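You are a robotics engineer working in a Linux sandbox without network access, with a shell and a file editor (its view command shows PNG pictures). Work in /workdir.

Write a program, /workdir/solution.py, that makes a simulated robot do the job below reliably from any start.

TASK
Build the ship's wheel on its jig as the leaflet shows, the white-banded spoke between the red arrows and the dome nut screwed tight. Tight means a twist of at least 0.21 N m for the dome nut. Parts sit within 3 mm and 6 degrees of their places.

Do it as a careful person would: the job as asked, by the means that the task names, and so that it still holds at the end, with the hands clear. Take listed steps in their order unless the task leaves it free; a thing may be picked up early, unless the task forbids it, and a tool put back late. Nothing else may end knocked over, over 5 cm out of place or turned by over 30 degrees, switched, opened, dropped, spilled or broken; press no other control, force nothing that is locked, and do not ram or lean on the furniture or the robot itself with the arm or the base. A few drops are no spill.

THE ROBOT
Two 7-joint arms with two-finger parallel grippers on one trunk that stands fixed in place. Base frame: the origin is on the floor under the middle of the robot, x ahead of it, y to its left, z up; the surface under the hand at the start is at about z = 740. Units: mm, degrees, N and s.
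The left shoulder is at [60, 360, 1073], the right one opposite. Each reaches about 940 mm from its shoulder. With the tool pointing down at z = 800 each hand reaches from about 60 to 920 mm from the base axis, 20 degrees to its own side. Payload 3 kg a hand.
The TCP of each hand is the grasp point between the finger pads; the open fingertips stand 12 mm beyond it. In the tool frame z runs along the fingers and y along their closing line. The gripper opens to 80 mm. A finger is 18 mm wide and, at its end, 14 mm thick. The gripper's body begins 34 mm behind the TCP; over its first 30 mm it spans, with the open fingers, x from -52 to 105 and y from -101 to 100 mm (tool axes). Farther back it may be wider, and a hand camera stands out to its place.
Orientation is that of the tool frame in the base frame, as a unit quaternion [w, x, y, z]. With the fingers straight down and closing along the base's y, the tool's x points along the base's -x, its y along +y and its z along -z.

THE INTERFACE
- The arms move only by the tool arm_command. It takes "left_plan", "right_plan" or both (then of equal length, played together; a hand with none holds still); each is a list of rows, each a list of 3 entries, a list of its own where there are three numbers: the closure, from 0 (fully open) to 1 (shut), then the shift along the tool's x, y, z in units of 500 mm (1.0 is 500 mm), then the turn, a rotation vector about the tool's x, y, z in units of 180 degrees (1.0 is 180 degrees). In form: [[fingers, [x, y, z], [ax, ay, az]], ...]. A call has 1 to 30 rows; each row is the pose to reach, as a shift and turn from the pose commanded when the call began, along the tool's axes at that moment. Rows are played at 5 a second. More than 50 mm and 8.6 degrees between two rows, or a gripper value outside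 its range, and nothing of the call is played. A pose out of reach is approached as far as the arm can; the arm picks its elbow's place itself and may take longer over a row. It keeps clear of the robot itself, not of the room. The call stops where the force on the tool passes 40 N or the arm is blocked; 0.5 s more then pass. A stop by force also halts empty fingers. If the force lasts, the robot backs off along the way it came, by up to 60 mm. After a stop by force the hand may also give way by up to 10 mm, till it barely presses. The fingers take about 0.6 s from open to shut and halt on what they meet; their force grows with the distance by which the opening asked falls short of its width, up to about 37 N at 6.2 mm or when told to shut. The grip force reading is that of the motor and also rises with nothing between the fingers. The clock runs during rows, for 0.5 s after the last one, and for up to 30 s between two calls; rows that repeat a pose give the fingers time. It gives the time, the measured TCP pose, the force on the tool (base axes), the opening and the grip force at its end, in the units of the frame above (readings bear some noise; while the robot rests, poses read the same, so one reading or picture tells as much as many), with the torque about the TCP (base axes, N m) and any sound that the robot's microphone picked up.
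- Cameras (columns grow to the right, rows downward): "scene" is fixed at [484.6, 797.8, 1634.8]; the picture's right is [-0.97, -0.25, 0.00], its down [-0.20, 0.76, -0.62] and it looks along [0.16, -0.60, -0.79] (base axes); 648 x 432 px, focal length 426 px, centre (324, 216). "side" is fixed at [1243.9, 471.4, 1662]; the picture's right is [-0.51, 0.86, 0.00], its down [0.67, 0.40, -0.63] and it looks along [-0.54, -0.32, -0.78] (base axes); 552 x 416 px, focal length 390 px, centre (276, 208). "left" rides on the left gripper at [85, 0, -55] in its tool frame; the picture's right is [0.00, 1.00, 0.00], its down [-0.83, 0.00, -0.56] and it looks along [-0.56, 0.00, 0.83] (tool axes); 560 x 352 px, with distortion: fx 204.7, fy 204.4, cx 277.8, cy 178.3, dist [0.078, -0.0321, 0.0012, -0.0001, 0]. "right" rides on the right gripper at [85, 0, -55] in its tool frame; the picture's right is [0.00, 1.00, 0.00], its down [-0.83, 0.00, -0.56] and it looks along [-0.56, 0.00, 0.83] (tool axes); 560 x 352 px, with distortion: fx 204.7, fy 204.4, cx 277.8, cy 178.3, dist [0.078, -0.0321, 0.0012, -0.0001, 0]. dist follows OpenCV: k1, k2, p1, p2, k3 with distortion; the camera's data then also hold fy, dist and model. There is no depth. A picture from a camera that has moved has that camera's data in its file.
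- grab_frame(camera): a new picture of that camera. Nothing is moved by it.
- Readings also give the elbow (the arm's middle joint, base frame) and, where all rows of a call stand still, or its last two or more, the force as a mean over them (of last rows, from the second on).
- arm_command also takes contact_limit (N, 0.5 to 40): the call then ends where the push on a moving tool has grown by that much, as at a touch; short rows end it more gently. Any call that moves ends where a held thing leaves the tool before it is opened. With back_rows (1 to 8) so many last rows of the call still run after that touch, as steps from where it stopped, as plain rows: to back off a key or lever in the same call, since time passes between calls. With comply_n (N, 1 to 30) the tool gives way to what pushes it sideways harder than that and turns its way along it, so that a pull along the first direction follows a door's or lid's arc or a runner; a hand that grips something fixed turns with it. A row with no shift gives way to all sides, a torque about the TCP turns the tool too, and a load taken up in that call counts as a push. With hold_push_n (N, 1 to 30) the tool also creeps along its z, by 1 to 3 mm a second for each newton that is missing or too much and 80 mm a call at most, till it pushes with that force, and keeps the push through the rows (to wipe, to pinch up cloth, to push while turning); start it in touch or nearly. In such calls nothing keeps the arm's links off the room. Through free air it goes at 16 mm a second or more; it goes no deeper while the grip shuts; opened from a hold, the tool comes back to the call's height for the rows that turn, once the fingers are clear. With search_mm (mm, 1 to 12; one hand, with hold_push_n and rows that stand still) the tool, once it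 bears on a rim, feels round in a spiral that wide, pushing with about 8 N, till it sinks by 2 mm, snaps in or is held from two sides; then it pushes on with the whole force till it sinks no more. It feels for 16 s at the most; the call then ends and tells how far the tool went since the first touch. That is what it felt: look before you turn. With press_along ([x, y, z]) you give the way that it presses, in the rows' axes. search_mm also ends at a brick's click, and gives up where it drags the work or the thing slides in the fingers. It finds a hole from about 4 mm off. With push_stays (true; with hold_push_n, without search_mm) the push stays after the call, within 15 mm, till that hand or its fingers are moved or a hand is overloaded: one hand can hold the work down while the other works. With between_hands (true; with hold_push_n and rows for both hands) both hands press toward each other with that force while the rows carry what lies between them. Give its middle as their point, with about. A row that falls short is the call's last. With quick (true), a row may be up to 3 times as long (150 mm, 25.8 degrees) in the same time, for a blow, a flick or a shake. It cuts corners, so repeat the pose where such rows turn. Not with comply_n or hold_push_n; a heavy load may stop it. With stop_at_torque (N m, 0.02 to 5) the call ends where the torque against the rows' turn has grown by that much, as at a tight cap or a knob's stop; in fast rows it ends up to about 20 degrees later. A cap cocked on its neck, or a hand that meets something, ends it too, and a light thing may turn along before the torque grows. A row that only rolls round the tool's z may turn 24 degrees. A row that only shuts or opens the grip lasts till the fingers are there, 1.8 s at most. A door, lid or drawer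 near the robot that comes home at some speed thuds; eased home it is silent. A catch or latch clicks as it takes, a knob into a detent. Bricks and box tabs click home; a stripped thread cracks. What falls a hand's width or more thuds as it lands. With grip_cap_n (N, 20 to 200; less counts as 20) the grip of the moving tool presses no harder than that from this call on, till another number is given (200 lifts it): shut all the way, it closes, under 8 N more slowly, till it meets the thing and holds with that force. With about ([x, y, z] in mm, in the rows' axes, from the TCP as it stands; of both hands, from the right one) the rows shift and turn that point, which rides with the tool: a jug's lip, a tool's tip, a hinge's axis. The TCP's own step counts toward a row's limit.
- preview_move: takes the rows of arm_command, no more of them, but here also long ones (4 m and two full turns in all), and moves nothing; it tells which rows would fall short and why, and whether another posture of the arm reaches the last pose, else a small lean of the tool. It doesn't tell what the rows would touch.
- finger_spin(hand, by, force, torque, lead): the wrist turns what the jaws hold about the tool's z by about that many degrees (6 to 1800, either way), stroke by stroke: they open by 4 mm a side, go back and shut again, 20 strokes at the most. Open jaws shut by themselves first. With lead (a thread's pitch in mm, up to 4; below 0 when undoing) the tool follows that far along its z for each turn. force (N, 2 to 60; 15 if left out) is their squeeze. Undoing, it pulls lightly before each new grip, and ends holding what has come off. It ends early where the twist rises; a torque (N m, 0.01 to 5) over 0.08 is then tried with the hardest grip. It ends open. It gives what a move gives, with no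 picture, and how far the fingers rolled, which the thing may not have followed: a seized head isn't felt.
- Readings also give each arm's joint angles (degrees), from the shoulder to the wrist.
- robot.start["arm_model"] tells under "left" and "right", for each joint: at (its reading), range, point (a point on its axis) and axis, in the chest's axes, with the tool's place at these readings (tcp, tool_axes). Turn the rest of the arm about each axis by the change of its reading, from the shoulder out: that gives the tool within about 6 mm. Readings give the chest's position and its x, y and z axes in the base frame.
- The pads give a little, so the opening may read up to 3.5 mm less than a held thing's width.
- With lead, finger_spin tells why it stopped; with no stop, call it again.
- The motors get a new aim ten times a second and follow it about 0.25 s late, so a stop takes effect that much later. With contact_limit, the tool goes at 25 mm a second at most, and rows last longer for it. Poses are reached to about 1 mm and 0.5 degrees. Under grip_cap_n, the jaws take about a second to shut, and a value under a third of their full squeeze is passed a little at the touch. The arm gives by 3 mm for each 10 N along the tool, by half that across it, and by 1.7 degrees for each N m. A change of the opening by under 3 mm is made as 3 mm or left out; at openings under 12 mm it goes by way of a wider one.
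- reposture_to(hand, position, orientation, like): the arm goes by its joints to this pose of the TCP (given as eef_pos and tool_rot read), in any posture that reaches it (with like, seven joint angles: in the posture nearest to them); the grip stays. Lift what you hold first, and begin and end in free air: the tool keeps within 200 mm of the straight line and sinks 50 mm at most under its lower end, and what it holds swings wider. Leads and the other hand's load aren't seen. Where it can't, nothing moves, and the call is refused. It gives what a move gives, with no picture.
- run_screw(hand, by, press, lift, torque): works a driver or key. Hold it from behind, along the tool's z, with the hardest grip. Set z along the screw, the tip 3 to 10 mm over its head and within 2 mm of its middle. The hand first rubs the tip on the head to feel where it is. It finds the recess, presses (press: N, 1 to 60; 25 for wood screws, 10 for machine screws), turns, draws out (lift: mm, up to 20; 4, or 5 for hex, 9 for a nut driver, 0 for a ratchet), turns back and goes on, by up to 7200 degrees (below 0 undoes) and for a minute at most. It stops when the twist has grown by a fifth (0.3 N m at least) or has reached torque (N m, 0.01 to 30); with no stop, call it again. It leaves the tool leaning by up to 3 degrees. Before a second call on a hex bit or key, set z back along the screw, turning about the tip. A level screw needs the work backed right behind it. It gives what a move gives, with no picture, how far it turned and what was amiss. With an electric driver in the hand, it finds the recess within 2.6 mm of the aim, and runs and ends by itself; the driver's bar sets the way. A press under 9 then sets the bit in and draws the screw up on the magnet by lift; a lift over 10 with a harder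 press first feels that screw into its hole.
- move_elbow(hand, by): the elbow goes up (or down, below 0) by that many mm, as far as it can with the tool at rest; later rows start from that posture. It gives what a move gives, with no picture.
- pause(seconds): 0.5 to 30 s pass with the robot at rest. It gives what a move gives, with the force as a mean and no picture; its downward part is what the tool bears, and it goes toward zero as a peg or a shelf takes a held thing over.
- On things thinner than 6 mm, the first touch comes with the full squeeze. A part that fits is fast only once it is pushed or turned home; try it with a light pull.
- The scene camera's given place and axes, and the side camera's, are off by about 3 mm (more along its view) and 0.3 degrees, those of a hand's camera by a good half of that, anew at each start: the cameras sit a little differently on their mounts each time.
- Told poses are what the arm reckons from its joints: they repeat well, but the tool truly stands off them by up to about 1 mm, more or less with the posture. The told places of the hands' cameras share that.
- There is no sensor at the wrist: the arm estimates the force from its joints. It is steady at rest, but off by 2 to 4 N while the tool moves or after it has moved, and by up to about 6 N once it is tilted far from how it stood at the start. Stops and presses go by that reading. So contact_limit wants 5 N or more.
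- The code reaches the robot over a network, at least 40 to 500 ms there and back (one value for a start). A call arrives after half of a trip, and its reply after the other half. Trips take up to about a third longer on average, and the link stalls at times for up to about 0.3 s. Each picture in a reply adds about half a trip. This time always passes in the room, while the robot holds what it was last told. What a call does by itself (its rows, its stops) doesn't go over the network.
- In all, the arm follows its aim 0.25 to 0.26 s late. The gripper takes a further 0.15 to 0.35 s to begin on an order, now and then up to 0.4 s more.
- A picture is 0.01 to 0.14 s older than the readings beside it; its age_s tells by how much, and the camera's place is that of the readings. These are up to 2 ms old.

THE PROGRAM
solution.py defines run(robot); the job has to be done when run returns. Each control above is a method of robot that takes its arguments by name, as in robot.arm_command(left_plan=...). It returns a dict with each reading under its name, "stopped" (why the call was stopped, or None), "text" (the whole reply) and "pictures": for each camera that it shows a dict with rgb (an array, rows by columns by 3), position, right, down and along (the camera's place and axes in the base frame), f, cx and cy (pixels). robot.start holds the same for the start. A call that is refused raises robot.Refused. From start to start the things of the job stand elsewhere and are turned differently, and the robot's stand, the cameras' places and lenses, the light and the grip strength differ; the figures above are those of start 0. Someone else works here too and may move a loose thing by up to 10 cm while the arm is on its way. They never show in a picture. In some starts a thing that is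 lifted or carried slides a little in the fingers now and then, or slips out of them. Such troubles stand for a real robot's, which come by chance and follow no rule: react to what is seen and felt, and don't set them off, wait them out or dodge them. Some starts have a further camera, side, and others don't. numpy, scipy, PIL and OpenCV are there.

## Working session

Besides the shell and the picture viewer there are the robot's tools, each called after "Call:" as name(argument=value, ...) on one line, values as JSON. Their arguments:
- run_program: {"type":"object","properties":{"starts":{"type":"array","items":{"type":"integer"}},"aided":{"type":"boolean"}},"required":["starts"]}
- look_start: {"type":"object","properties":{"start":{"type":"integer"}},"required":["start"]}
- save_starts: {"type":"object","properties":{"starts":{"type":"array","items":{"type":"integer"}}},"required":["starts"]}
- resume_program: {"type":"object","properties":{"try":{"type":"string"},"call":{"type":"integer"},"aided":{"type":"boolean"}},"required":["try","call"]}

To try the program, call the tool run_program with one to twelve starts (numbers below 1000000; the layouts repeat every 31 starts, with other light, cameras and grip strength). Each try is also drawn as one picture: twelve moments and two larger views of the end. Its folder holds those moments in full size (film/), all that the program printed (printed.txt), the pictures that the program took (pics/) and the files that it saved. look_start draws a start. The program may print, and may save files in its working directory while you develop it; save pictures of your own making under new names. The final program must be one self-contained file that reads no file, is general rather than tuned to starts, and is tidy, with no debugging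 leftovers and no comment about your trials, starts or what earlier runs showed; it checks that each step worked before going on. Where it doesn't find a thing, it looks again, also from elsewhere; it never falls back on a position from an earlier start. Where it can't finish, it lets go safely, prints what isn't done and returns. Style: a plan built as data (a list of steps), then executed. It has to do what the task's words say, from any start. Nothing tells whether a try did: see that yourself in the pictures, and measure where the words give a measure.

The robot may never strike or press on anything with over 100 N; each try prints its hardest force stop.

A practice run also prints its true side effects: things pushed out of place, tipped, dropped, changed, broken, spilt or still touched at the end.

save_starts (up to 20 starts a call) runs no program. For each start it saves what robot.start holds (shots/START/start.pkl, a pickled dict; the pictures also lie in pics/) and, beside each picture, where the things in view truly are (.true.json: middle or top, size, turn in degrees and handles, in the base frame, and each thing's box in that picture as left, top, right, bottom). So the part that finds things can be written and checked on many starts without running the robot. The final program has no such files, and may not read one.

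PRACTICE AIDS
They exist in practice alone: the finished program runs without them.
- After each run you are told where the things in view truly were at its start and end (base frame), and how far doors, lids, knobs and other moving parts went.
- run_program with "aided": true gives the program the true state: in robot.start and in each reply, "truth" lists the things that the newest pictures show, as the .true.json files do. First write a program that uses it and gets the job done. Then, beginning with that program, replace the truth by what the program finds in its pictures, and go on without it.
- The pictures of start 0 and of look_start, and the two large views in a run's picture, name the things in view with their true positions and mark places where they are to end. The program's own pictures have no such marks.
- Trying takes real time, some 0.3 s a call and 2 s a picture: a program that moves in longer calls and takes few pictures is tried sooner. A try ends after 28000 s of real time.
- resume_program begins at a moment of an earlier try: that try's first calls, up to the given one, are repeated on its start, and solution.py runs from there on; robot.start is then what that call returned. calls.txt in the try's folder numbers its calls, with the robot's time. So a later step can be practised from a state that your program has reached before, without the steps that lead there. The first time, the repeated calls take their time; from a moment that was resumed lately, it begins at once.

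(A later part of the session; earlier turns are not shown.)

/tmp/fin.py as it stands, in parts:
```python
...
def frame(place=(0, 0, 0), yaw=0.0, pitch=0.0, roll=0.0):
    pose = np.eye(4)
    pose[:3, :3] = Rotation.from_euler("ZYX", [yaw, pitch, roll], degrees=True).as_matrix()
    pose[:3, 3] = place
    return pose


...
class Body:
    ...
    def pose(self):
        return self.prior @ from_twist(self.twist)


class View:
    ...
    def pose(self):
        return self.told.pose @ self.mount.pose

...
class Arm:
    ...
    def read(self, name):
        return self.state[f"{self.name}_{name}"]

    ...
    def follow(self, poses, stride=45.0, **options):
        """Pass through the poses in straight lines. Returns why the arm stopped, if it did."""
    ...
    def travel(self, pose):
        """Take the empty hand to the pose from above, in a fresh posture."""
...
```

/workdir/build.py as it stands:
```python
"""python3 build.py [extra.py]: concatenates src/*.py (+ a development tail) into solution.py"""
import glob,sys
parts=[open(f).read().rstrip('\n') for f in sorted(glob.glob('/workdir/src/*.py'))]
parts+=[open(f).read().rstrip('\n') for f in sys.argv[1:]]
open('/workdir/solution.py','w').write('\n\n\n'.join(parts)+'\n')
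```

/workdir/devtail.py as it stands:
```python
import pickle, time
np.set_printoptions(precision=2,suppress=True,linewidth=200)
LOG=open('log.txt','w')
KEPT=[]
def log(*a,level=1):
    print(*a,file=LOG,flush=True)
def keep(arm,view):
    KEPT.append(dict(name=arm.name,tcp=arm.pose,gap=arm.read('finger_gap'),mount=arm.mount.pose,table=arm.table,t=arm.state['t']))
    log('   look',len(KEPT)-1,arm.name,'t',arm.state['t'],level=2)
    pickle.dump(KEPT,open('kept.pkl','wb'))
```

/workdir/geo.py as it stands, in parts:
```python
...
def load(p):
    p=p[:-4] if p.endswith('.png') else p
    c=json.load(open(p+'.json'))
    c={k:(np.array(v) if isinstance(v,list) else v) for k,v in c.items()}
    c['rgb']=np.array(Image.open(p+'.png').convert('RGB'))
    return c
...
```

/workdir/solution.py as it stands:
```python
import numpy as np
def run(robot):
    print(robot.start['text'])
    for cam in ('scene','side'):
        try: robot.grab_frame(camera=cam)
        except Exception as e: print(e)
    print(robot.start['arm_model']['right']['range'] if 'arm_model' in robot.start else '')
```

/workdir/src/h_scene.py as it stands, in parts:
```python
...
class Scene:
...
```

```bash
cd /workdir; head -c 500 shots/0/pics/000_scene.true.json; python3 - <<'E'
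import pickle,glob,json,numpy as np
from PIL import Image,ImageDraw
def walk(j):
    if isinstance(j,dict):
        if 'middle' in j: yield j
        else:
            for v in j.values(): yield from walk(v)
    elif isinstance(j,list):
        for v in j: yield from walk(v)
print()
ims=[]
for s in range(31):
    d=pickle.load(open(f'shots/{s}/start.pkl','rb'))
    tr=[t for f in glob.glob(f'shots/{s}/pics/*.true.json') for t in walk(json.load(open(f)))]
    ys=[t['middle'][1] for t in tr] or [0]
    print(s,np.round(d['left_eef_pos']),np.round(d['right_eef_pos']),np.round(d['right_elbow']),'parts y',min(ys),max(ys),'side' in d['pictures'])
    im=Image.fromarray(d['pictures']['scene']['rgb']).resize((324,216),Image.LANCZOS);ImageDraw.Draw(im).text((3,3),str(s),fill=(255,255,0));ims.append(im)
m=Image.new('RGB',(324*6,216*6))
for k,im in enumerate(ims): m.paste(im,(k%6*324,k//6*216))
m.save('v/a.png')
E
```

```text
{"time_s": 0.0, "things": [{"name": "wheel hub", "centre": [791.0, -93.0, 758.0], "size": [84.0, 84.0, 36.0], "yaw": 5.0, "tilt": 0, "foot_top_z": [740.0, 776.0], "box": [287, 141, 316, 164]}, {"name": "wheel spoke", "centre": [732.0, 451.0, 751.0], "size": [177.0, 22.0, 22.0], "yaw": 89.0, "tilt": 0, "foot_top_z": [740.0, 762.0], "box": [236, 286, 271, 361]}, {"name": "rim segment", "centre": [502.0, -221.0, 750.0], "size": [30.0, 82.0, 20.0], "yaw": 164.0, "tilt": 0, "foot_top_z": [740.0, 760.
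0 [ 678.  114. 1078.] [ 462. -449. 1056.] [  16. -351. 1397.] parts y 0 0 True
1 [ 408.  -46. 1111.] [ 380. -470. 1016.] [ -42. -318. 1380.] parts y 0 0 True
2 [ 560.  -29. 1110.] [ 388. -395. 1078.] [ -82. -344. 1367.] parts y 0 0 True
3 [ 571.   30. 1046.] [ 464. -400. 1095.] [  -4. -354. 1393.] parts y 0 0 True
4 [ 670.  106. 1062.] [ 507. -424. 1065.] [  52. -358. 1399.] parts y 0 0 True
5 [ 409.   35. 1054.] [ 428. -380. 1080.] [ -39. -354. 1384.] parts y 0 0 True
6 [ 522.   37. 1072.] [ 521. -419. 1097.] [  56. -359. 1400.] parts y 0 0 True
7 [ 677.  117. 1036.] [ 471. -440. 1039.] [  29. -352. 1398.] parts y 0 0 True
8 [ 485.   -4. 1013.] [ 421. -435. 1043.] [ -24. -334. 1387.] parts y 0 0 True
9 [ 517.   20. 1053.] [ 436. -452. 1010.] [  12. -342. 1396.] parts y 0 0 True
10 [ 408.   48. 1069.] [ 471. -377. 1012.] [  34. -357. 1399.] parts y 0 0 True
11 [ 521.  113. 1006.] [ 476. -435. 1027.] [  39. -355. 1399.] parts y 0 0 True
12 [ 652.   32. 1085.] [ 392. -372. 1073.] [ -78. -353. 1369.] parts y 0 0 True
13 [ 407.   53. 1050.] [ 407. -323. 1009.] [ -34. -357. 1386.] parts y 0 0 True
14 [ 518.   24. 1099.] [ 393. -434. 1103.] [ -72. -332. 1370.] parts y 0 0 True
15 [ 550.  -34. 1074.] [ 406. -367. 1098.] [ -69. -361. 1373.] parts y 0 0 True
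16 [ 626.  106. 1099.] [ 389. -356. 1097.] [ -87. -366. 1365.] parts y 0 0 True
17 [ 663.  150. 1040.] [ 502. -366. 1098.] [  33. -360. 1398.] parts y 0 0 True
18 [ 408.   46. 1075.] [ 405. -319. 1063.] [ -59. -357. 1377.] parts y 0 0 True
19 [ 485.   -5. 1088.] [ 352. -418. 1082.] [-117. -339. 1346.] parts y 0 0 True
20 [ 409.   34. 1106.] [ 485. -418. 1078.] [  25. -354. 1398.] parts y 0 0 True
21 [ 558.  -25. 1031.] [ 409. -334. 1042.] [ -48. -356. 1381.] parts y 0 0 True
22 [ 407.   51. 1091.] [ 482. -342. 1017.] [  42. -357. 1399.] parts y 0 0 True
23 [ 485.   16. 1066.] [ 462. -384. 1044.] [  10. -356. 1396.] parts y 0 0 True
24 [ 592.   21. 1017.] [ 397. -392. 1105.] [ -78. -352. 1369.] parts y 0 0 True
25 [ 485.   -6. 1069.] [ 465. -465. 1016.] [  40. -352. 1399.] parts y 0 0 True
26 [ 409.   43. 1044.] [ 552. -417. 1098.] [  85. -364. 1399.] parts y 0 0 True
27 [ 479.   75. 1046.] [ 562. -340. 1010.] [ 124. -358. 1393.] parts y 0 0 True
28 [ 485.  -18. 1076.] [ 437. -382. 1044.] [ -17. -356. 1390.] parts y 0 0 True
29 [ 619.   38. 1085.] [ 345. -457. 1048.] [-119. -383. 1345.] parts y 0 0 True
30 [ 481.   65. 1044.] [ 467. -451. 1003.] [  46. -354. 1399.] parts y 0 0 True
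```

View /workdir/v/a.png

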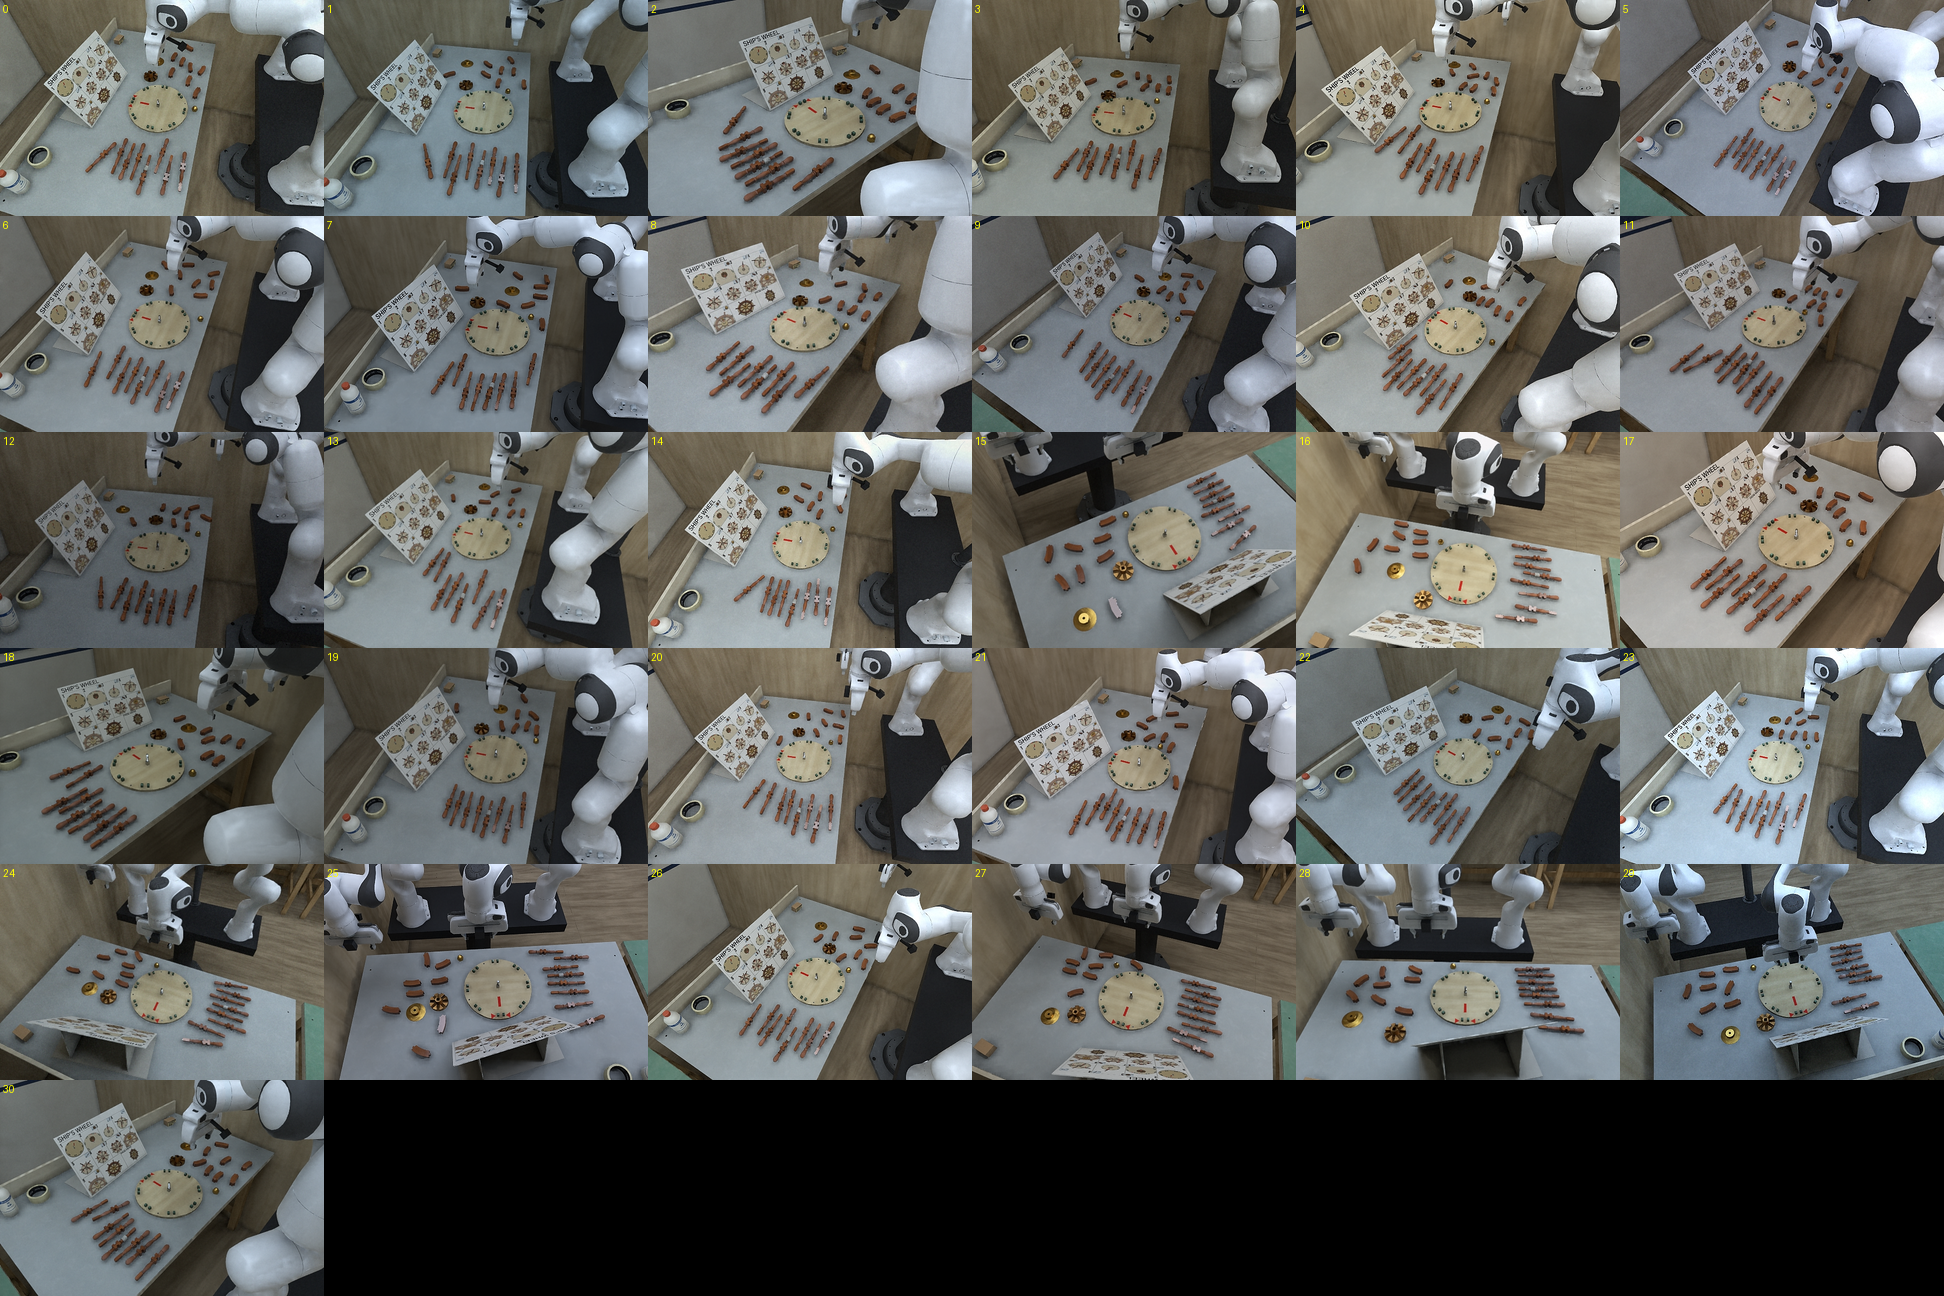

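```bash
cd /workdir; cat > w1.py <<'E'
import pickle,glob,json,numpy as np,cv2
from PIL import Image,ImageDraw
def ortho(p,xs,ys,z=740):
    X,Y=np.meshgrid(xs,ys)
    P=np.stack([X,Y,np.full_like(X,z)],-1)-np.array(p['position'])
    a,b,c=P@np.array(p['right']),P@np.array(p['down']),P@np.array(p['along'])
    x,y=a/c,b/c
    if p.get('dist') is not None:
        k1,k2=p['dist'][:2];r=x*x+y*y;s=1+k1*r+k2*r*r;s=np.where(r>2.6,99,s);x,y=x*s,y*s
    u=np.where(c>0,x*p['f']+p['cx'],-9);v=y*p['f']+p['cy']
    return cv2.remap(p['rgb'],u.astype('f'),v.astype('f'),cv2.INTER_LINEAR)
xs=np.arange(300,1300,4.);ys=np.arange(-400,-800,-4.)
m=Image.new('RGB',(250*6,104*11))
for s in range(31):
    d=pickle.load(open(f'shots/{s}/start.pkl','rb'))
    for k,c in enumerate(('scene','side')):
        o=ortho(d['pictures'][c],xs,ys).astype(float);o=np.clip(o*140/np.percentile(o,85),0,255).astype('uint8')
        im=Image.fromarray(o);D=ImageDraw.Draw(im)
        for y in (-500,-550,-600,-650,-700): D.line((0,(-400-y)/4,249,(-400-y)/4),fill=(255,0,0) if y%100==0 else (0,0,255),width=1) if y in(-500,-600,-700) else D.line((0,(-400-y)/4,20,(-400-y)/4),fill=(0,0,255))
        D.text((3,3),str(s),fill=(255,255,0));m.paste(im,((s%3*2+k)*250,s//3*104))
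m.save('v/a.png')
E
python3 w1.py
```

```text
(no output)
```

View /workdir/v/a.png

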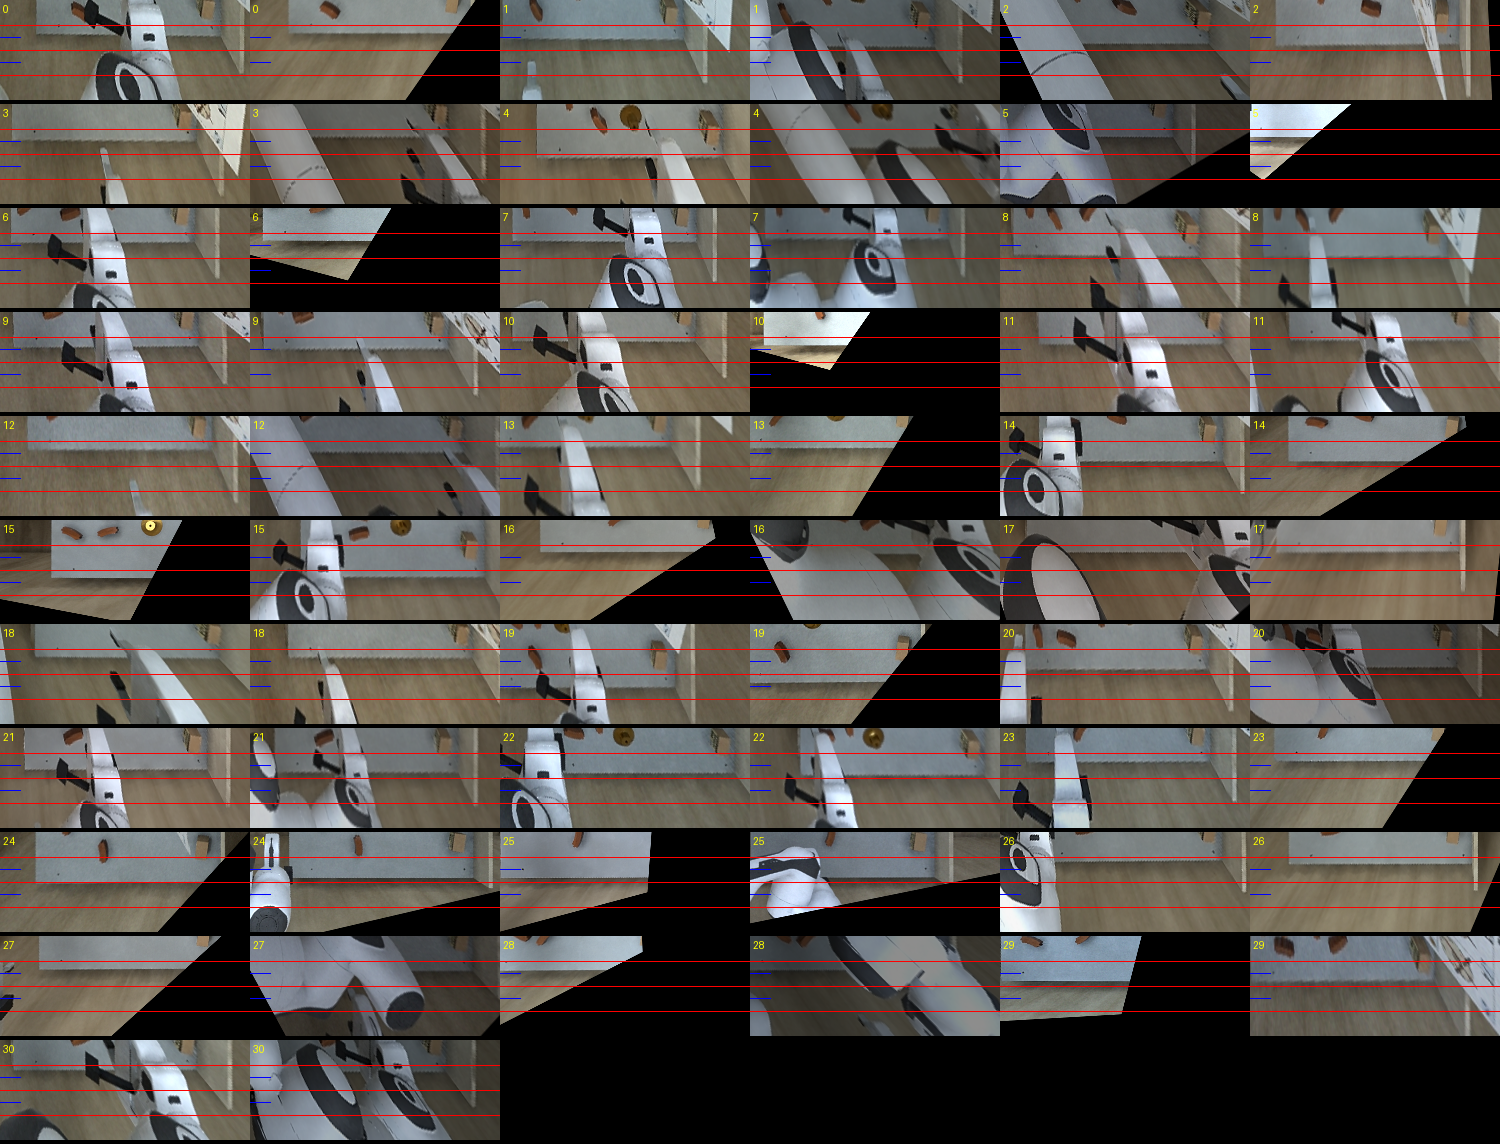

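```bash
cd /workdir; cat src/d_view.py
```

```text
# ---------------------------------------------------------------------------------------------
# Pictures and the fitting of shapes to them

# A fit narrows its search for edges by these steps, in pixels
ROUGH, FULL, FINE = (4, 2.5, 1.5, 0.9), (4, 3, 2, 1.3, 0.9, 0.7), (1.3, 0.9, 0.7)


class Body:
    """A pose to be measured. `sigma` tells how well it is known beforehand, along and about its
    own axes; zero keeps that part of it fixed."""

    def __init__(self, pose, sigma=(0,) * 6, shape=None):
        self.prior = np.array(pose, float)
        self.sigma = np.array(sigma, float)
        self.twist = np.zeros(6)
        self.shape = shape

    @property
    def pose(self):
        return self.prior @ from_twist(self.twist)


class View:
    """A picture. The camera stands at the told pose, then the arm's error, then its mount's."""

    def __init__(self, picture, mount=None, table=None):
        self.rgb = picture["rgb"].astype(np.float32)
        self.size = np.array(self.rgb.shape[1::-1])
        self.smooth = cv2.GaussianBlur(self.rgb, (0, 0), 0.6)
        self.focal = np.array([picture["f"], picture.get("fy", picture["f"])])
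        self.centre = np.array([picture["cx"], picture["cy"]]) - PIXEL_MIDDLE
        self.dist = np.array(picture.get("dist", np.zeros(5)), float)
        told = frame(picture["position"])
        axes = np.array([picture["right"], picture["down"], picture["along"]], float).T
        told[:3, :3] = Rotation.from_matrix(axes).as_matrix()
        self.told = Body(told)
        self.mount = mount or Body(np.eye(4))
        self.blockers = []
        logs = np.log(self.smooth + 4)
        self.tint = logs[..., :2] - logs[..., 1:]
        self.table = table_tint([self]) if table is None else table

    @property
    def pose(self):
        return self.told.pose @ self.mount.pose

    def lens(self, points):
        """Pixels of points in the camera's axes; those behind it or far aside land outside."""
        depth = np.maximum(points[..., 2], 1e-3)
        x, y = points[..., 0] / depth, points[..., 1] / depth
        k1, k2, p1, p2, k3 = self.dist
        r = np.minimum(x * x + y * y, 2.9)
        gain = 1 + r * (k1 + r * (k2 + r * k3))
        bent = np.stack([x * gain + 2 * p1 * x * y + p2 * (r + 2 * x * x),
                         y * gain + p1 * (r + 2 * y * y) + 2 * p2 * x * y], -1)
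        return np.where((x * x + y * y < 9)[..., None], bent * self.focal + self.centre, -1e3)

    def pixels(self, points):
        return self.lens(carry(inverse(self.pose), points))

    def inside(self, pixels, margin=2):
        return ((pixels > margin) & (pixels < self.size - 1 - margin)).all(-1)

    def shows(self, points, others=()):
        """Which points lie in the picture with nothing known in front of them."""
        shown, camera = self.inside(self.pixels(points)), self.pose[:3, 3]
        for other in self.blockers + list(others):
            to_other = inverse(other.pose)
            eye = carry(to_other, camera)
            margin = 1.5 if other in self.blockers else -0.25
            shown[shown] = ~other.shape.hides(eye, carry(to_other, points[shown]), margin)
        return shown


def sample(image, pixels):
    """Bilinear values of an image at an array (rows, columns, 2) of pixels."""
    pixels = pixels.astype(np.float32)
    return cv2.remap(image, pixels[..., 0], pixels[..., 1], cv2.INTER_LINEAR, borderMode=cv2.BORDER_REPLICATE)


def visible_edges(view, body, others):
    """Indices of the body's edge points that the view shows."""
    shape, pose = body.shape, body.pose
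    own_eye = carry(inverse(pose), view.pose[:3, 3])
    sight = unit(own_eye - shape.points)
    a, b = (shape.normal_a * sight).sum(1), (shape.normal_b * sight).sum(1)
    index = np.flatnonzero((a * b < 0) | (shape.creased & (a > 0) & (b > 0)))
    index = index[view.inside(view.pixels(carry(pose, shape.points[index])), 4)]
    index = index[~shape.hides(own_eye, shape.points[index])]
    return index[view.shows(carry(pose, shape.points[index]), [other for other in others if other is not body])]


class Trace:
    """The edges that a picture shows across the visible edge points of a body."""

    STEP = 0.5

    def __init__(self, view, body, others, reach):
        self.view, self.body = view, body
        self.index = visible_edges(view, body, others)
        shape = body.shape
        self.points = shape.points[self.index]
        self.origin = self.project()
        ahead = view.pixels(carry(body.pose, self.points + 0.1 * shape.tangents[self.index])) - self.origin
        self.normals = unit(ahead)[:, ::-1] * (1, -1)
        self.weights = np.minimum(10 * np.linalg.norm(ahead, axis=1) * shape.lengths[self.index], 3.0) / 3
        self.places = self.strengths = np.zeros((len(self.index), 1))
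        if not len(self.index):
            return
        offsets = np.arange(-reach - 1, reach + 1.01, self.STEP)
        across = self.origin[:, None] + self.normals[:, None] * offsets[:, None]
        along = unit(ahead)[:, None]
        colours = sum(sample(view.smooth, across + along * k) for k in (-0.8, 0, 0.8)) / 3
        change = (colours[:, 2:] - colours[:, :-2]) / (2 * self.STEP)
        grey = change.mean(2, keepdims=True)
        slope = np.linalg.norm(grey + 2.5 * (change - grey), axis=2)
        before, here, after = slope[:, :-2], slope[:, 1:-1], slope[:, 2:]
        bend = np.minimum(before - 2 * here + after, -1e-6)
        self.places = offsets[2:-2] + self.STEP * np.clip((before - after) / (2 * bend), -0.5, 0.5)
        contrast = here / (colours[:, 2:-2].mean(2) + 25)
        self.strengths = ((here > before) & (here >= after)) * np.clip((contrast - 0.03) / 0.12, 0, 1)

    def project(self):
        return self.view.pixels(carry(self.body.pose, self.points))

    def offsets(self):
        return ((self.project() - self.origin) * self.normals).sum(1)

    def match(self, width):
        """For each point, the way to the edge that it most likely belongs to, and its belief."""
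        ways = self.places - self.offsets()[:, None]
        belief = self.strengths * np.exp(-0.5 * (ways / width) ** 2)
        total = belief.sum(1)
        return (belief * ways).sum(1) / (total + 1e-9), total / (total + 0.25)


def fit(views, bodies, others=(), widths=FULL):
    """Move the free poses until the bodies' edges lie on the pictures' edges.
    Returns the share of each body's visible edges that is confirmed."""
    everything = list(bodies) + list(others)
    unknown = list(dict.fromkeys(list(bodies) + [b for v in views for b in (v.told, v.mount)]))
    slots = [(body, k) for body in unknown for k in np.flatnonzero(body.sigma)]
    stiffness = np.array([body.sigma[k] ** -2 for body, k in slots])
    for width in widths:
        traces = [Trace(v, b, everything, math.ceil(2.5 * width + 1)) for v in views for b in bodies]
        traces = [t for t in traces if len(t.index)]
        slopes = [sensitivity(trace, slots) for trace in traces]
        for _ in range(4 if slots else 0):
            normal = np.diag(stiffness)
            pull = -stiffness * np.array([body.twist[k] for body, k in slots])
            for trace, slope in zip(traces, slopes):
                way, belief = trace.match(width)
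                weighted = slope.T * (belief * trace.weights / width ** 2)
                normal, pull = normal + weighted @ slope, pull + weighted @ way
            for (body, k), step in zip(slots, np.linalg.solve(normal, pull)):
                body.twist[k] += step
    shares = []
    for body in bodies:
        own = [t for t in traces if t.body is body]
        seen = sum(t.weights.sum() for t in own)
        shares.append(sum(t.match(0.7)[1] @ t.weights for t in own) / (0.8 * seen + 3))
    return shares


def sensitivity(trace, slots):
    """How far each point of a trace moves across its edge for a unit of each unknown."""
    base = trace.offsets()
    slope = np.zeros((len(base), len(slots)))
    for column, (body, k) in enumerate(slots):
        if body in (trace.body, trace.view.told, trace.view.mount):
            body.twist[k] += 0.01
            slope[:, column] = (trace.offsets() - base) / 0.01
            body.twist[k] -= 0.01
    return slope
```

```bash
cd /workdir; cat src/e_find.py; cat dev.py | head -60
```

```text
# ---------------------------------------------------------------------------------------------
# Finding things by their colour and outline

CELL = 2.0


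def ramp(value, low, high):
    return np.clip((value - low) / (high - low), 0, 1)


def table_tint(views):
    """The table is the bluest of the large, evenly tinted areas."""
    tints = np.concatenate([v.tint[::2, ::2][v.smooth[::2, ::2, 1] > 60] for v in views])
    counts, reds, yellows = np.histogram2d(tints[:, 0], tints[:, 1], bins=60, range=[[-0.3, 0.3]] * 2)
    counts = cv2.GaussianBlur(counts, (0, 0), 1.2)
    peaks = np.argwhere((counts >= cv2.dilate(counts, np.ones((5, 5)))) & (counts > 0.2 * counts.max()))
    i, j = min(peaks, key=lambda peak: peak.sum())
    return np.array([reds[i], yellows[j]]) + 0.005


def stuff_of(tint, stuff):
    """How much tints (red over green, green over blue, less the table's) look like that stuff."""
    red, yellow = tint[..., 0], tint[..., 1]
    if stuff == "wood":
        return ramp(red - 0.5 * yellow, 0.04, 0.11) * ramp(red - 0.7 * yellow, 0, 0.08) * ramp(red, 0.85, 0.7)
    if stuff == "brass":
        return ramp(yellow, 0.38, 0.58) * ramp(0.85 * yellow - red, 0, 0.1)
    if stuff == "plywood":
        return ramp(yellow, 0.1, 0.18) * ramp(yellow, 0.5, 0.4) * ramp(red - 0.5 * yellow, 0.12, 0.05)
    if stuff == "red":
        return ramp(red - 0.7 * yellow, 0.35, 0.6)
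    return ramp(red + yellow, 0.17, 0.3)


class Chart:
    """What several views show of a level plane, drawn as seen from above."""

    def __init__(self, views, low, high, height):
        self.low = np.array(low, float)
        xs, ys = (np.arange(a, b, CELL) for a, b in zip(low, high))
        grid = np.stack(np.meshgrid(xs, ys, [height], indexing="ij"), -1)[:, :, 0]
        self.tints, self.weights = [], []
        for view in views:
            sight = grid - view.pose[:3, 3]
            sharpness = (np.abs(sight[..., 2]) / np.linalg.norm(sight, axis=-1) ** 2 * 300) ** 3
            coarse = view.shows(grid[::3, ::3].reshape(-1, 3)).reshape(grid[::3, ::3].shape[:2])
            coarse = cv2.erode(coarse.astype(np.uint8), np.ones((3, 3), np.uint8))
            shown = coarse.repeat(3, 0).repeat(3, 1)[:len(xs), :len(ys)]
            self.tints.append(sample(view.tint, view.pixels(grid)) - view.table)
            self.weights.append(shown * sharpness)
        self.seen = sum(self.weights) > 0.01

    def layer(self, stuff):
        total = sum(w * stuff_of(t, stuff) for t, w in zip(self.tints, self.weights))
        return (total / (sum(self.weights) + 1e-3)).astype(np.float32)

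    def place(self, cell):
        return self.low + CELL * np.array(cell)

    def cell(self, place):
        return np.round((np.asarray(place)[..., :2] - self.low) / CELL).astype(int)


def paint(image, pixels, value):
    """Fill the hull of the pixels (column, row)."""
    cv2.fillConvexPoly(image, cv2.convexHull(np.round(pixels * 16).astype(np.int32)), float(value), shift=4)


def corners_of(shape, pose):
    return [carry(pose, solid.reshape(-1, 3)) for solid in shape.solids]


def footprint(shape, pose, low, size):
    """The cells, counted from the corner `low`, that a shape covers."""
    mask = np.zeros(size, np.uint8)
    for corners in corners_of(shape, pose):
        paint(mask, (corners[:, :2] - low)[:, ::-1] / CELL, 1)
    return mask


def disc(radius):
    return cv2.getStructuringElement(cv2.MORPH_ELLIPSE, (2 * round(radius / CELL) + 1,) * 2)


class Relief:
    """The height of the table and of the things on it, each spread by a margin."""

    LOW, SIZE = np.array((0.0, -900.0)), (650, 900)

    def __init__(self, things, margin):
        heights = np.full(self.SIZE, TABLE_HEIGHT, np.float32)
        solids = [corners for thing in things for corners in corners_of(thing.shape, thing.pose)]
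        for corners in sorted(solids, key=lambda corners: corners[:, 2].max()):
            paint(heights, (corners[:, :2] - self.LOW)[:, ::-1] / CELL, corners[:, 2].max())
        self.heights = cv2.dilate(heights, disc(margin))

    def under(self, points):
        cells = np.clip(np.round((points[..., :2] - self.LOW) / CELL).astype(int), 0, np.subtract(self.SIZE, 1))
        return self.heights[cells[..., 0], cells[..., 1]]


def outline_peaks(chart, layer, shape, yaws, least, most):
    """Places and turns at which the shape's footprint is filled and its surroundings are not."""
    half = int((shape.radius + np.linalg.norm(shape.middle[:2]) + 16) / CELL)
    best, turns = np.zeros(layer.shape, np.float32), np.zeros(layer.shape)
    for yaw in yaws:
        inner = footprint(shape, frame(yaw=yaw), np.full(2, -half * CELL), (2 * half + 1,) * 2)
        ring = cv2.dilate(inner, disc(10)) - cv2.dilate(inner, disc(2))
        score = cv2.filter2D(layer, -1, inner / inner.sum() - ring / ring.sum(), borderType=cv2.BORDER_CONSTANT)
        turns[score > best] = yaw
        best = np.maximum(best, score)
    cells = np.argwhere((best > least) & (best >= cv2.dilate(best, disc(14))))
    cells = sorted(cells, key=lambda cell: -best[tuple(cell)])[:most]
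    return [(chart.place(cell), turns[tuple(cell)]) for cell in cells]


def find_jig(views, low, high):
    """The jig as a measured body, or None."""
    height = TABLE_HEIGHT + JIG_THICKNESS
    chart = Chart(views, low, high, height)
    red = chart.layer("red")
    for place, _ in outline_peaks(chart, chart.layer("plywood"), JIG, [0], 0.3, 3):
        ways = chart.place(np.argwhere(red > 0.4)) - place
        ways = ways[np.linalg.norm(ways, axis=1) < JIG_RADIUS + 5]
        if len(ways) > 20:
            jig = Body(frame([*place, height], heading(np.median(ways, axis=0))), (8, 8, 3, 0, 0, 5), JIG)
            if fit(best_views(views, jig, 3), [jig], widths=FULL)[0] > 0.5:
                return jig
    return None


def best_views(views, body, count, points=None):
    """The views that show most of the body, or of some points on it, and from nearest."""
    points = carry(body.pose, body.shape.points[::17] if points is None else points)

    def worth(view):
        return view.shows(points).mean() ** 3 / np.linalg.norm(view.pose[:3, 3] - body.pose[:3, 3]) ** 2

    ranked = sorted(((worth(view), k) for k, view in enumerate(views)), reverse=True)
    return [views[k] for value, k in ranked[:count] if value > 0.2 * ranked[0][0]]


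def stuff_at(views, points, stuff, others=()):
    """How much the points that the views show look like that stuff, on average."""
    values = [np.zeros(0)]
    for view in views:
        shown = points[view.shows(points, others)]
        if len(shown):
            values.append(stuff_of(sample(view.tint, view.pixels(shown)[None])[0] - view.table, stuff))
    return float(np.concatenate(values).sum() / (len(np.concatenate(values)) + 1))


@lru_cache(maxsize=None)
def core_points(shape, count=60):
    """Points spread evenly just under the surface of a shape."""
    pool = np.concatenate([corners.mean(0) + share * (corners - corners.mean(0))
                           for corners in corners_of(shape, np.eye(4)) for share in (0.75, 0.4)])
    chosen, distances = [], np.full(len(pool), np.inf)
    for _ in range(count):
        chosen.append(pool[np.argmax(distances)])
        distances = np.minimum(distances, np.linalg.norm(pool - chosen[-1], axis=1))
    return np.array(chosen)


def measure(views, kind, pose, sigma, others=(), widths=FULL):
    """Fit a part to the views from a first guess. Returns its pose and a score from 0 to 1."""
    body = Body(pose, sigma, kind.shape)
    share = fit(views, [body], others, widths)[0]
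    filled = stuff_at(views, carry(body.pose, core_points(kind.shape)), kind.stuff, others)
    banded = ramp(band_of(views, body.pose, others), 0.1, 0.35) if kind is KING else 1
    return body.pose, float(min(share, 1.0) * ramp(filled, 0.1, 0.55) * banded)


def best_of(measurements):
    return max(measurements, key=lambda measurement: measurement[1])


def overlap(first, second):
    a, b = (footprint(part.shape, part.pose, first.pose[:2, 3] - 120, (120, 120)) for part in (first, second))
    return (a & b).sum() / max(min(a.sum(), b.sum()), 1)


def square_up(views, pose):
    """The hub's slots repeat every 45 degrees, but its square bore only every 90."""
    choices = [pose, pose @ frame(yaw=45)]
    shares = [fit(views, [Body(choice, shape=BORE)], widths=(0.7,))[0] for choice in choices]
    return choices[int(np.argmax(shares))]


def band_of(views, pose, others=()):
    """How little the middle of a spoke's shaft looks like wood."""
    points = carry(pose, [(x, y, 3) for x in np.linspace(-50, -35, 8) for y in (-3, 0, 3)])
    return 1 - stuff_at(best_views(views, Body(pose, shape=SPOKE.shape), 2), points, "wood", others)


def find_parts(views, low, high):
    """Parts that lie flat on the table, best first."""
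    chart = Chart(views, low, high, TABLE_HEIGHT + 11)
    layers = {stuff: chart.layer(stuff) for stuff in ("wood", "brass")}
    searches = [(SPOKE, range(0, 360, 4), 22, [np.eye(4), frame((-29, 0, 0), 180)]),
                (HUB, [0], 3, HUB.twins), (CAP, [0], 3, CAP.twins),
                (SEGMENT, range(0, 360, 10), 26, [np.eye(4), frame((-3, 0, 0), 180)]), (NUT, [0], 6, NUT.twins)]
    found = []
    for kind, yaws, most, twins in searches:
        for place, yaw in outline_peaks(chart, layers[kind.stuff], kind.shape, yaws, 0.22, most):
            guess = Part(kind, frame([*place, TABLE_HEIGHT + kind.rest], yaw))
            if any(score > 0.6 and other.shape.radius > 1.2 * kind.shape.radius and overlap(guess, other) > 0.4
                   for score, other in found):
                continue
            near = best_views(views, guess, 2)
            pose, score = best_of(measure(near, kind, guess.pose @ twin, (5, 5, 1, 0, 0, 8), (), ROUGH)
                                  for twin in twins)
            if score > 0.58:
                found.append((score, Part(kind, square_up(near, pose) if kind is HUB else pose)))
    parts = []
    for score, part in sorted(found, key=lambda pair: -pair[0] * pair[1].shape.radius ** 0.3):
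        if all(overlap(part, other) < 0.3 for other in parts):
            parts.append(part)
    bands = [band_of(views, part.pose) if part.kind is SPOKE else 0 for part in parts]
    if max(bands, default=0) > 0.5:
        parts[int(np.argmax(bands))].kind = KING
    return parts


def covered(view, things):
    """Which pixels of the view the things cover."""
    mask = np.zeros(view.rgb.shape[:2], np.uint8)
    for thing in things:
        for corners in corners_of(thing.shape, thing.pose):
            pixels = view.pixels(corners)
            if (pixels[:, 0] > -900).sum() > 2:
                paint(mask, pixels[pixels[:, 0] > -900], 1)
    return cv2.dilate(mask, np.ones((3, 3), np.uint8)) > 0


def evidence(view, stuff, things=()):
    """An image: 1 where the view shows that stuff, -1 where it does not, and 0 where the things
    that are known already leave it open."""
    image = (2 * stuff_of(view.tint - view.table, stuff) - 1).astype(np.float32)
    things = [thing for thing in things if thing.shape is not JIG]
    image[covered(view, things) & (image < 0)] = 0
    alike = [thing for thing in things if thing.shape is LEAFLET or thing.kind.stuff == stuff]
    image[covered(view, alike + view.blockers)] = 0
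    image = cv2.GaussianBlur(image, (0, 0), 1.0)
    image[[0, -1]] = image[:, [0, -1]] = 0
    return image


def evolve(poses, worth, spread, rounds=14):
    """Improve on a crowd of poses by varying the best ones. Returns those and their worth, best first."""
    random = np.random.default_rng(0)
    for k in range(rounds):
        best = poses[np.argsort(-worth(poses))[:120]]
        twists = random.normal(size=(12 * len(best), 6)) * spread * 0.85 ** k
        changes = np.tile(np.eye(4), (len(twists), 1, 1))
        changes[:, :3, :3] = Rotation.from_rotvec(twists[:, 3:], degrees=True).as_matrix()
        changes[:, :3, 3] = twists[:, :3]
        poses = np.r_[best, best.repeat(12, 0) @ changes]
    values = worth(poses)
    return poses[np.argsort(-values)], np.sort(values)[::-1]


def mean_evidence(views, images, points, poses):
    """For each of many poses, the mean evidence at the points that ride with it."""
    values = []
    for some in np.array_split(poses, len(poses) // 5000 + 1):
        places = points @ some[:, :3, :3].transpose(0, 2, 1) + some[:, None, :3, 3]
        values.append(sum(sample(image, view.pixels(places)).mean(1) for view, image in zip(views, images)))
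    return np.concatenate(values) / len(views)


def contrast(views, images, points, other_images, other_points):
    """A worth for poses: the evidence at the points, less that at the other points."""
    return lambda poses: (mean_evidence(views, images, points, poses)
                          - mean_evidence(views, other_images, other_points, poses))


def find_leaflet(views, jig):
    """The leaflet's stand beyond the jig, by the pattern of its pictures, or None."""
    pictures, paper = leaflet_marks()
    foot = frame((0, 0, -JIG_THICKNESS)) @ jig.pose
    views = best_views(views, Body(foot @ frame((240, 0, 0)), shape=LEAFLET), 5, pictures)
    if not views:
        return None
    images = [evidence(view, "print") for view in views]
    poses = np.array([foot @ frame((x, y, 0), yaw) for x, y, yaw in
                      product(range(150, 350, 14), range(-160, 170, 14), range(-20, 21, 5))])
    poses, values = evolve(poses, contrast(views, images, pictures, images, paper), np.array((5, 5, 0, 0, 0, 2)), 8)
    log("leaflet", to_twist(inverse(foot) @ poses[0]), values[0])
    return Body(poses[0], shape=LEAFLET) if values[0] > 0.5 else None


def halo_points(shape, lie):
    """Points in a level ring round a shape that lies so."""
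    low = np.full(2, -140.0)
    outline = cv2.findContours(cv2.dilate(footprint(shape, lie, low, (140, 140)), disc(12)),
                               cv2.RETR_EXTERNAL, cv2.CHAIN_APPROX_NONE)[0][0][:, 0, ::-1]
    places = low + CELL * outline[::len(outline) // 20]
    return np.c_[places, np.zeros(len(places))]


def find_fallen(views, kind, place, things, likely):
    """A part that lies anyhow near a place, even on other things, or at one of the likely poses.
    Returns its pose and a score."""
    images = [evidence(view, kind.stuff, things) for view in views]
    surplus = [np.maximum(image, 0) for image in images]
    spots = place + np.array(list(product(range(-120, 121, 10), repeat=2)))
    floors = np.minimum(Relief(things, 8).under(spots), TABLE_HEIGHT + 40)
    guesses = list(likely)
    for pitch, roll in kind.lies:
        lie = frame(pitch=pitch, roll=roll) @ frame(-kind.shape.middle)
        core, halo = carry(lie, core_points(kind.shape)), halo_points(kind.shape, lie)
        headings = np.array(turns(0, 12) if kind.stuff == "wood" else turns(0, 45 if pitch % 180 else 360))
        poses = np.tile(headings, (len(spots), 1, 1))
        poses[:, :3, 3] = np.c_[spots, floors - core[:, 2].min()].repeat(len(headings), 0)
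        poses, values = evolve(poses, contrast(views, images, core, surplus, halo), np.array((4, 4, 4, 6, 5, 5)))
        log("   lie", pitch, to_twist(poses[0]), values[0])
        guesses += [poses[0] @ lie @ twin for twin in kind.twins if values[0] > 0.05]
    rough = [measure(views, kind, guess, (4, 4, 4, 12, 12, 12), things, ROUGH) for guess in guesses]
    rough = [(pose, score) for pose, score in rough if kind.stuff == "wood" or tilt_of(pose) < 150]
    rough = sorted(rough, key=lambda measurement: -measurement[1])[:3]
    log("   rough", [(to_twist(pose).round().tolist(), round(score, 2)) for pose, score in rough])
    return best_of([(None, 0)] + [measure(views, kind, pose, (3, 3, 3, 8, 8, 8), things) for pose, _ in rough])
import glob,os,sys,time,json,pickle
os.environ.setdefault('OMP_NUM_THREADS','1');os.environ.setdefault('OPENBLAS_NUM_THREADS','1')
for _f in sorted(glob.glob('/workdir/src/*.py')): exec(compile(open(_f).read(),_f,'exec'))
import geo
from PIL import Image, ImageDraw
np.set_printoptions(precision=2,suppress=True,linewidth=200)
NOM=frame([85,0,-54.6]);NOM[:3,:3]=np.array([[0,1,0],[-.8273,0,-.5618],[-.5618,0,.8273]]).T
def mk(p,mount=None,gap=80):
    v=View(geo.load(p),mount);v.name=p.split('/')[-1]
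    if 'left' in p or 'right' in p: v.blockers=[Body(v.told.pose@inverse(NOM),shape=finger_shape(gap))]
    v.table=table_tint([v])
    return v
def draw(v,bodies,s=4,others=(),pad=12,maxw=620,full=False):
    P=[];G=[]
    for b in bodies:
        t=Trace(v,b,list(bodies)+list(others),3)
        if len(t.index): P.append(t.origin);G.append(t.match(.7)[1])
    if not P: return Image.fromarray(v.rgb.astype(np.uint8))
    P=np.concatenate(P);G=np.concatenate(G)
    if full: pad=999
    lo=np.maximum(P.min(0)-pad,0).astype(int);hi=np.minimum(P.max(0)+pad,v.size).astype(int)
    s=min(s,maxw/(hi-lo).max())
    im=Image.fromarray(np.clip(v.rgb*1.3,0,255).astype(np.uint8)).crop((*lo,*hi));im=im.resize((int(im.width*s),int(im.height*s)),Image.BICUBIC)
    d=ImageDraw.Draw(im)
    for p,g in zip((P-lo+.5)*s,G): d.point([p[0],p[1]],fill=(0,255,0) if g>.4 else (255,0,255))
    d.text((2,2),getattr(v,'name',''),fill=(255,255,0))
    return im
def truth(s):
    T={}
    for f in glob.glob(f'/workdir/shots/{s}/pics/*.true.json'):
        for t in json.load(open(f))['things']: T[(t['name'],tuple(t['centre']))]=t
    return list(T.values())
def log(*a,level=1): pass
def kept(run,own_mounts=None):
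    run=glob.glob(f'/workdir/runs/{run}*')[0]
    K=pickle.load(open(run+'/kept.pkl','rb'))
    files=sorted((f for f in glob.glob(run+'/pics/*.png') if '/000_' not in f and ('left' in f or 'right' in f)),key=lambda f:int(os.path.basename(f).split('_')[0]))
    class L:
        def __len__(s): return min(len(K),len(files))
        def __getitem__(s,i):
            k=K[i];p=geo.load(files[i]);p['position']=carry(k['tcp'],CAMERA_PLACE)
            v=View(p,own_mounts[k['name']] if own_mounts else Body(k['mount']),k['table']);v.blockers=[Body(k['tcp'],shape=finger_shape(k['gap']))]
            v.name=f"{i} {os.path.basename(files[i])}";v.k=k;v.file=files[i]
            return v
    return L()
```

```bash
cd /workdir; cat >> devtail.py <<'E'
class Watch:
    """Dev only: logs unusual reply lines and the outermost elbow."""
    def __init__(s,robot): s.r=robot;s.start=robot.start;s.Refused=robot.Refused;s.n=0;s.out=0
    def __getattr__(s,name):
        f=getattr(s.r,name)
        def call(**k):
            d=f(**k);s.n+=1
            for l in d.get('text','').split('\n'):
                if re.search('leant|struck|hit|bump|scrap|thud|crack',l): log('NOTE',s.n,name,l[:150],np.round(d.get('right_eef_pos',0)),np.round(d.get('right_elbow',0)),np.round(d.get('left_eef_pos',0)))
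            if 'right_elbow' in d and d['right_elbow'][1]<s.out-5:
                s.out=d['right_elbow'][1];log('   elbow',s.n,name,np.round(d['right_elbow']),np.round(d['right_eef_pos']),level=2)
            return d
        return call
import re
_Scene_init=Scene.__init__
Scene.__init__=lambda self,robot:_Scene_init(self,Watch(robot))
E
cat > /tmp/t.py <<'E'
def run(robot):
    job=Job(robot);arm=job.arms[1]
    arm.travel(frame((600,-380,950))@DOWN)
    st=arm.follow([frame((600,-600,950))@DOWN],stride=4,contact_limit=5)
    print(st,arm.pose[:3,3],arm.read('force'),arm.read('elbow'));print(arm.state['text'][-400:])
    arm.go(frame((600,-380,950))@DOWN)
E
python3 build.py devtail.py /tmp/t.py
```

```text
(no output)
```

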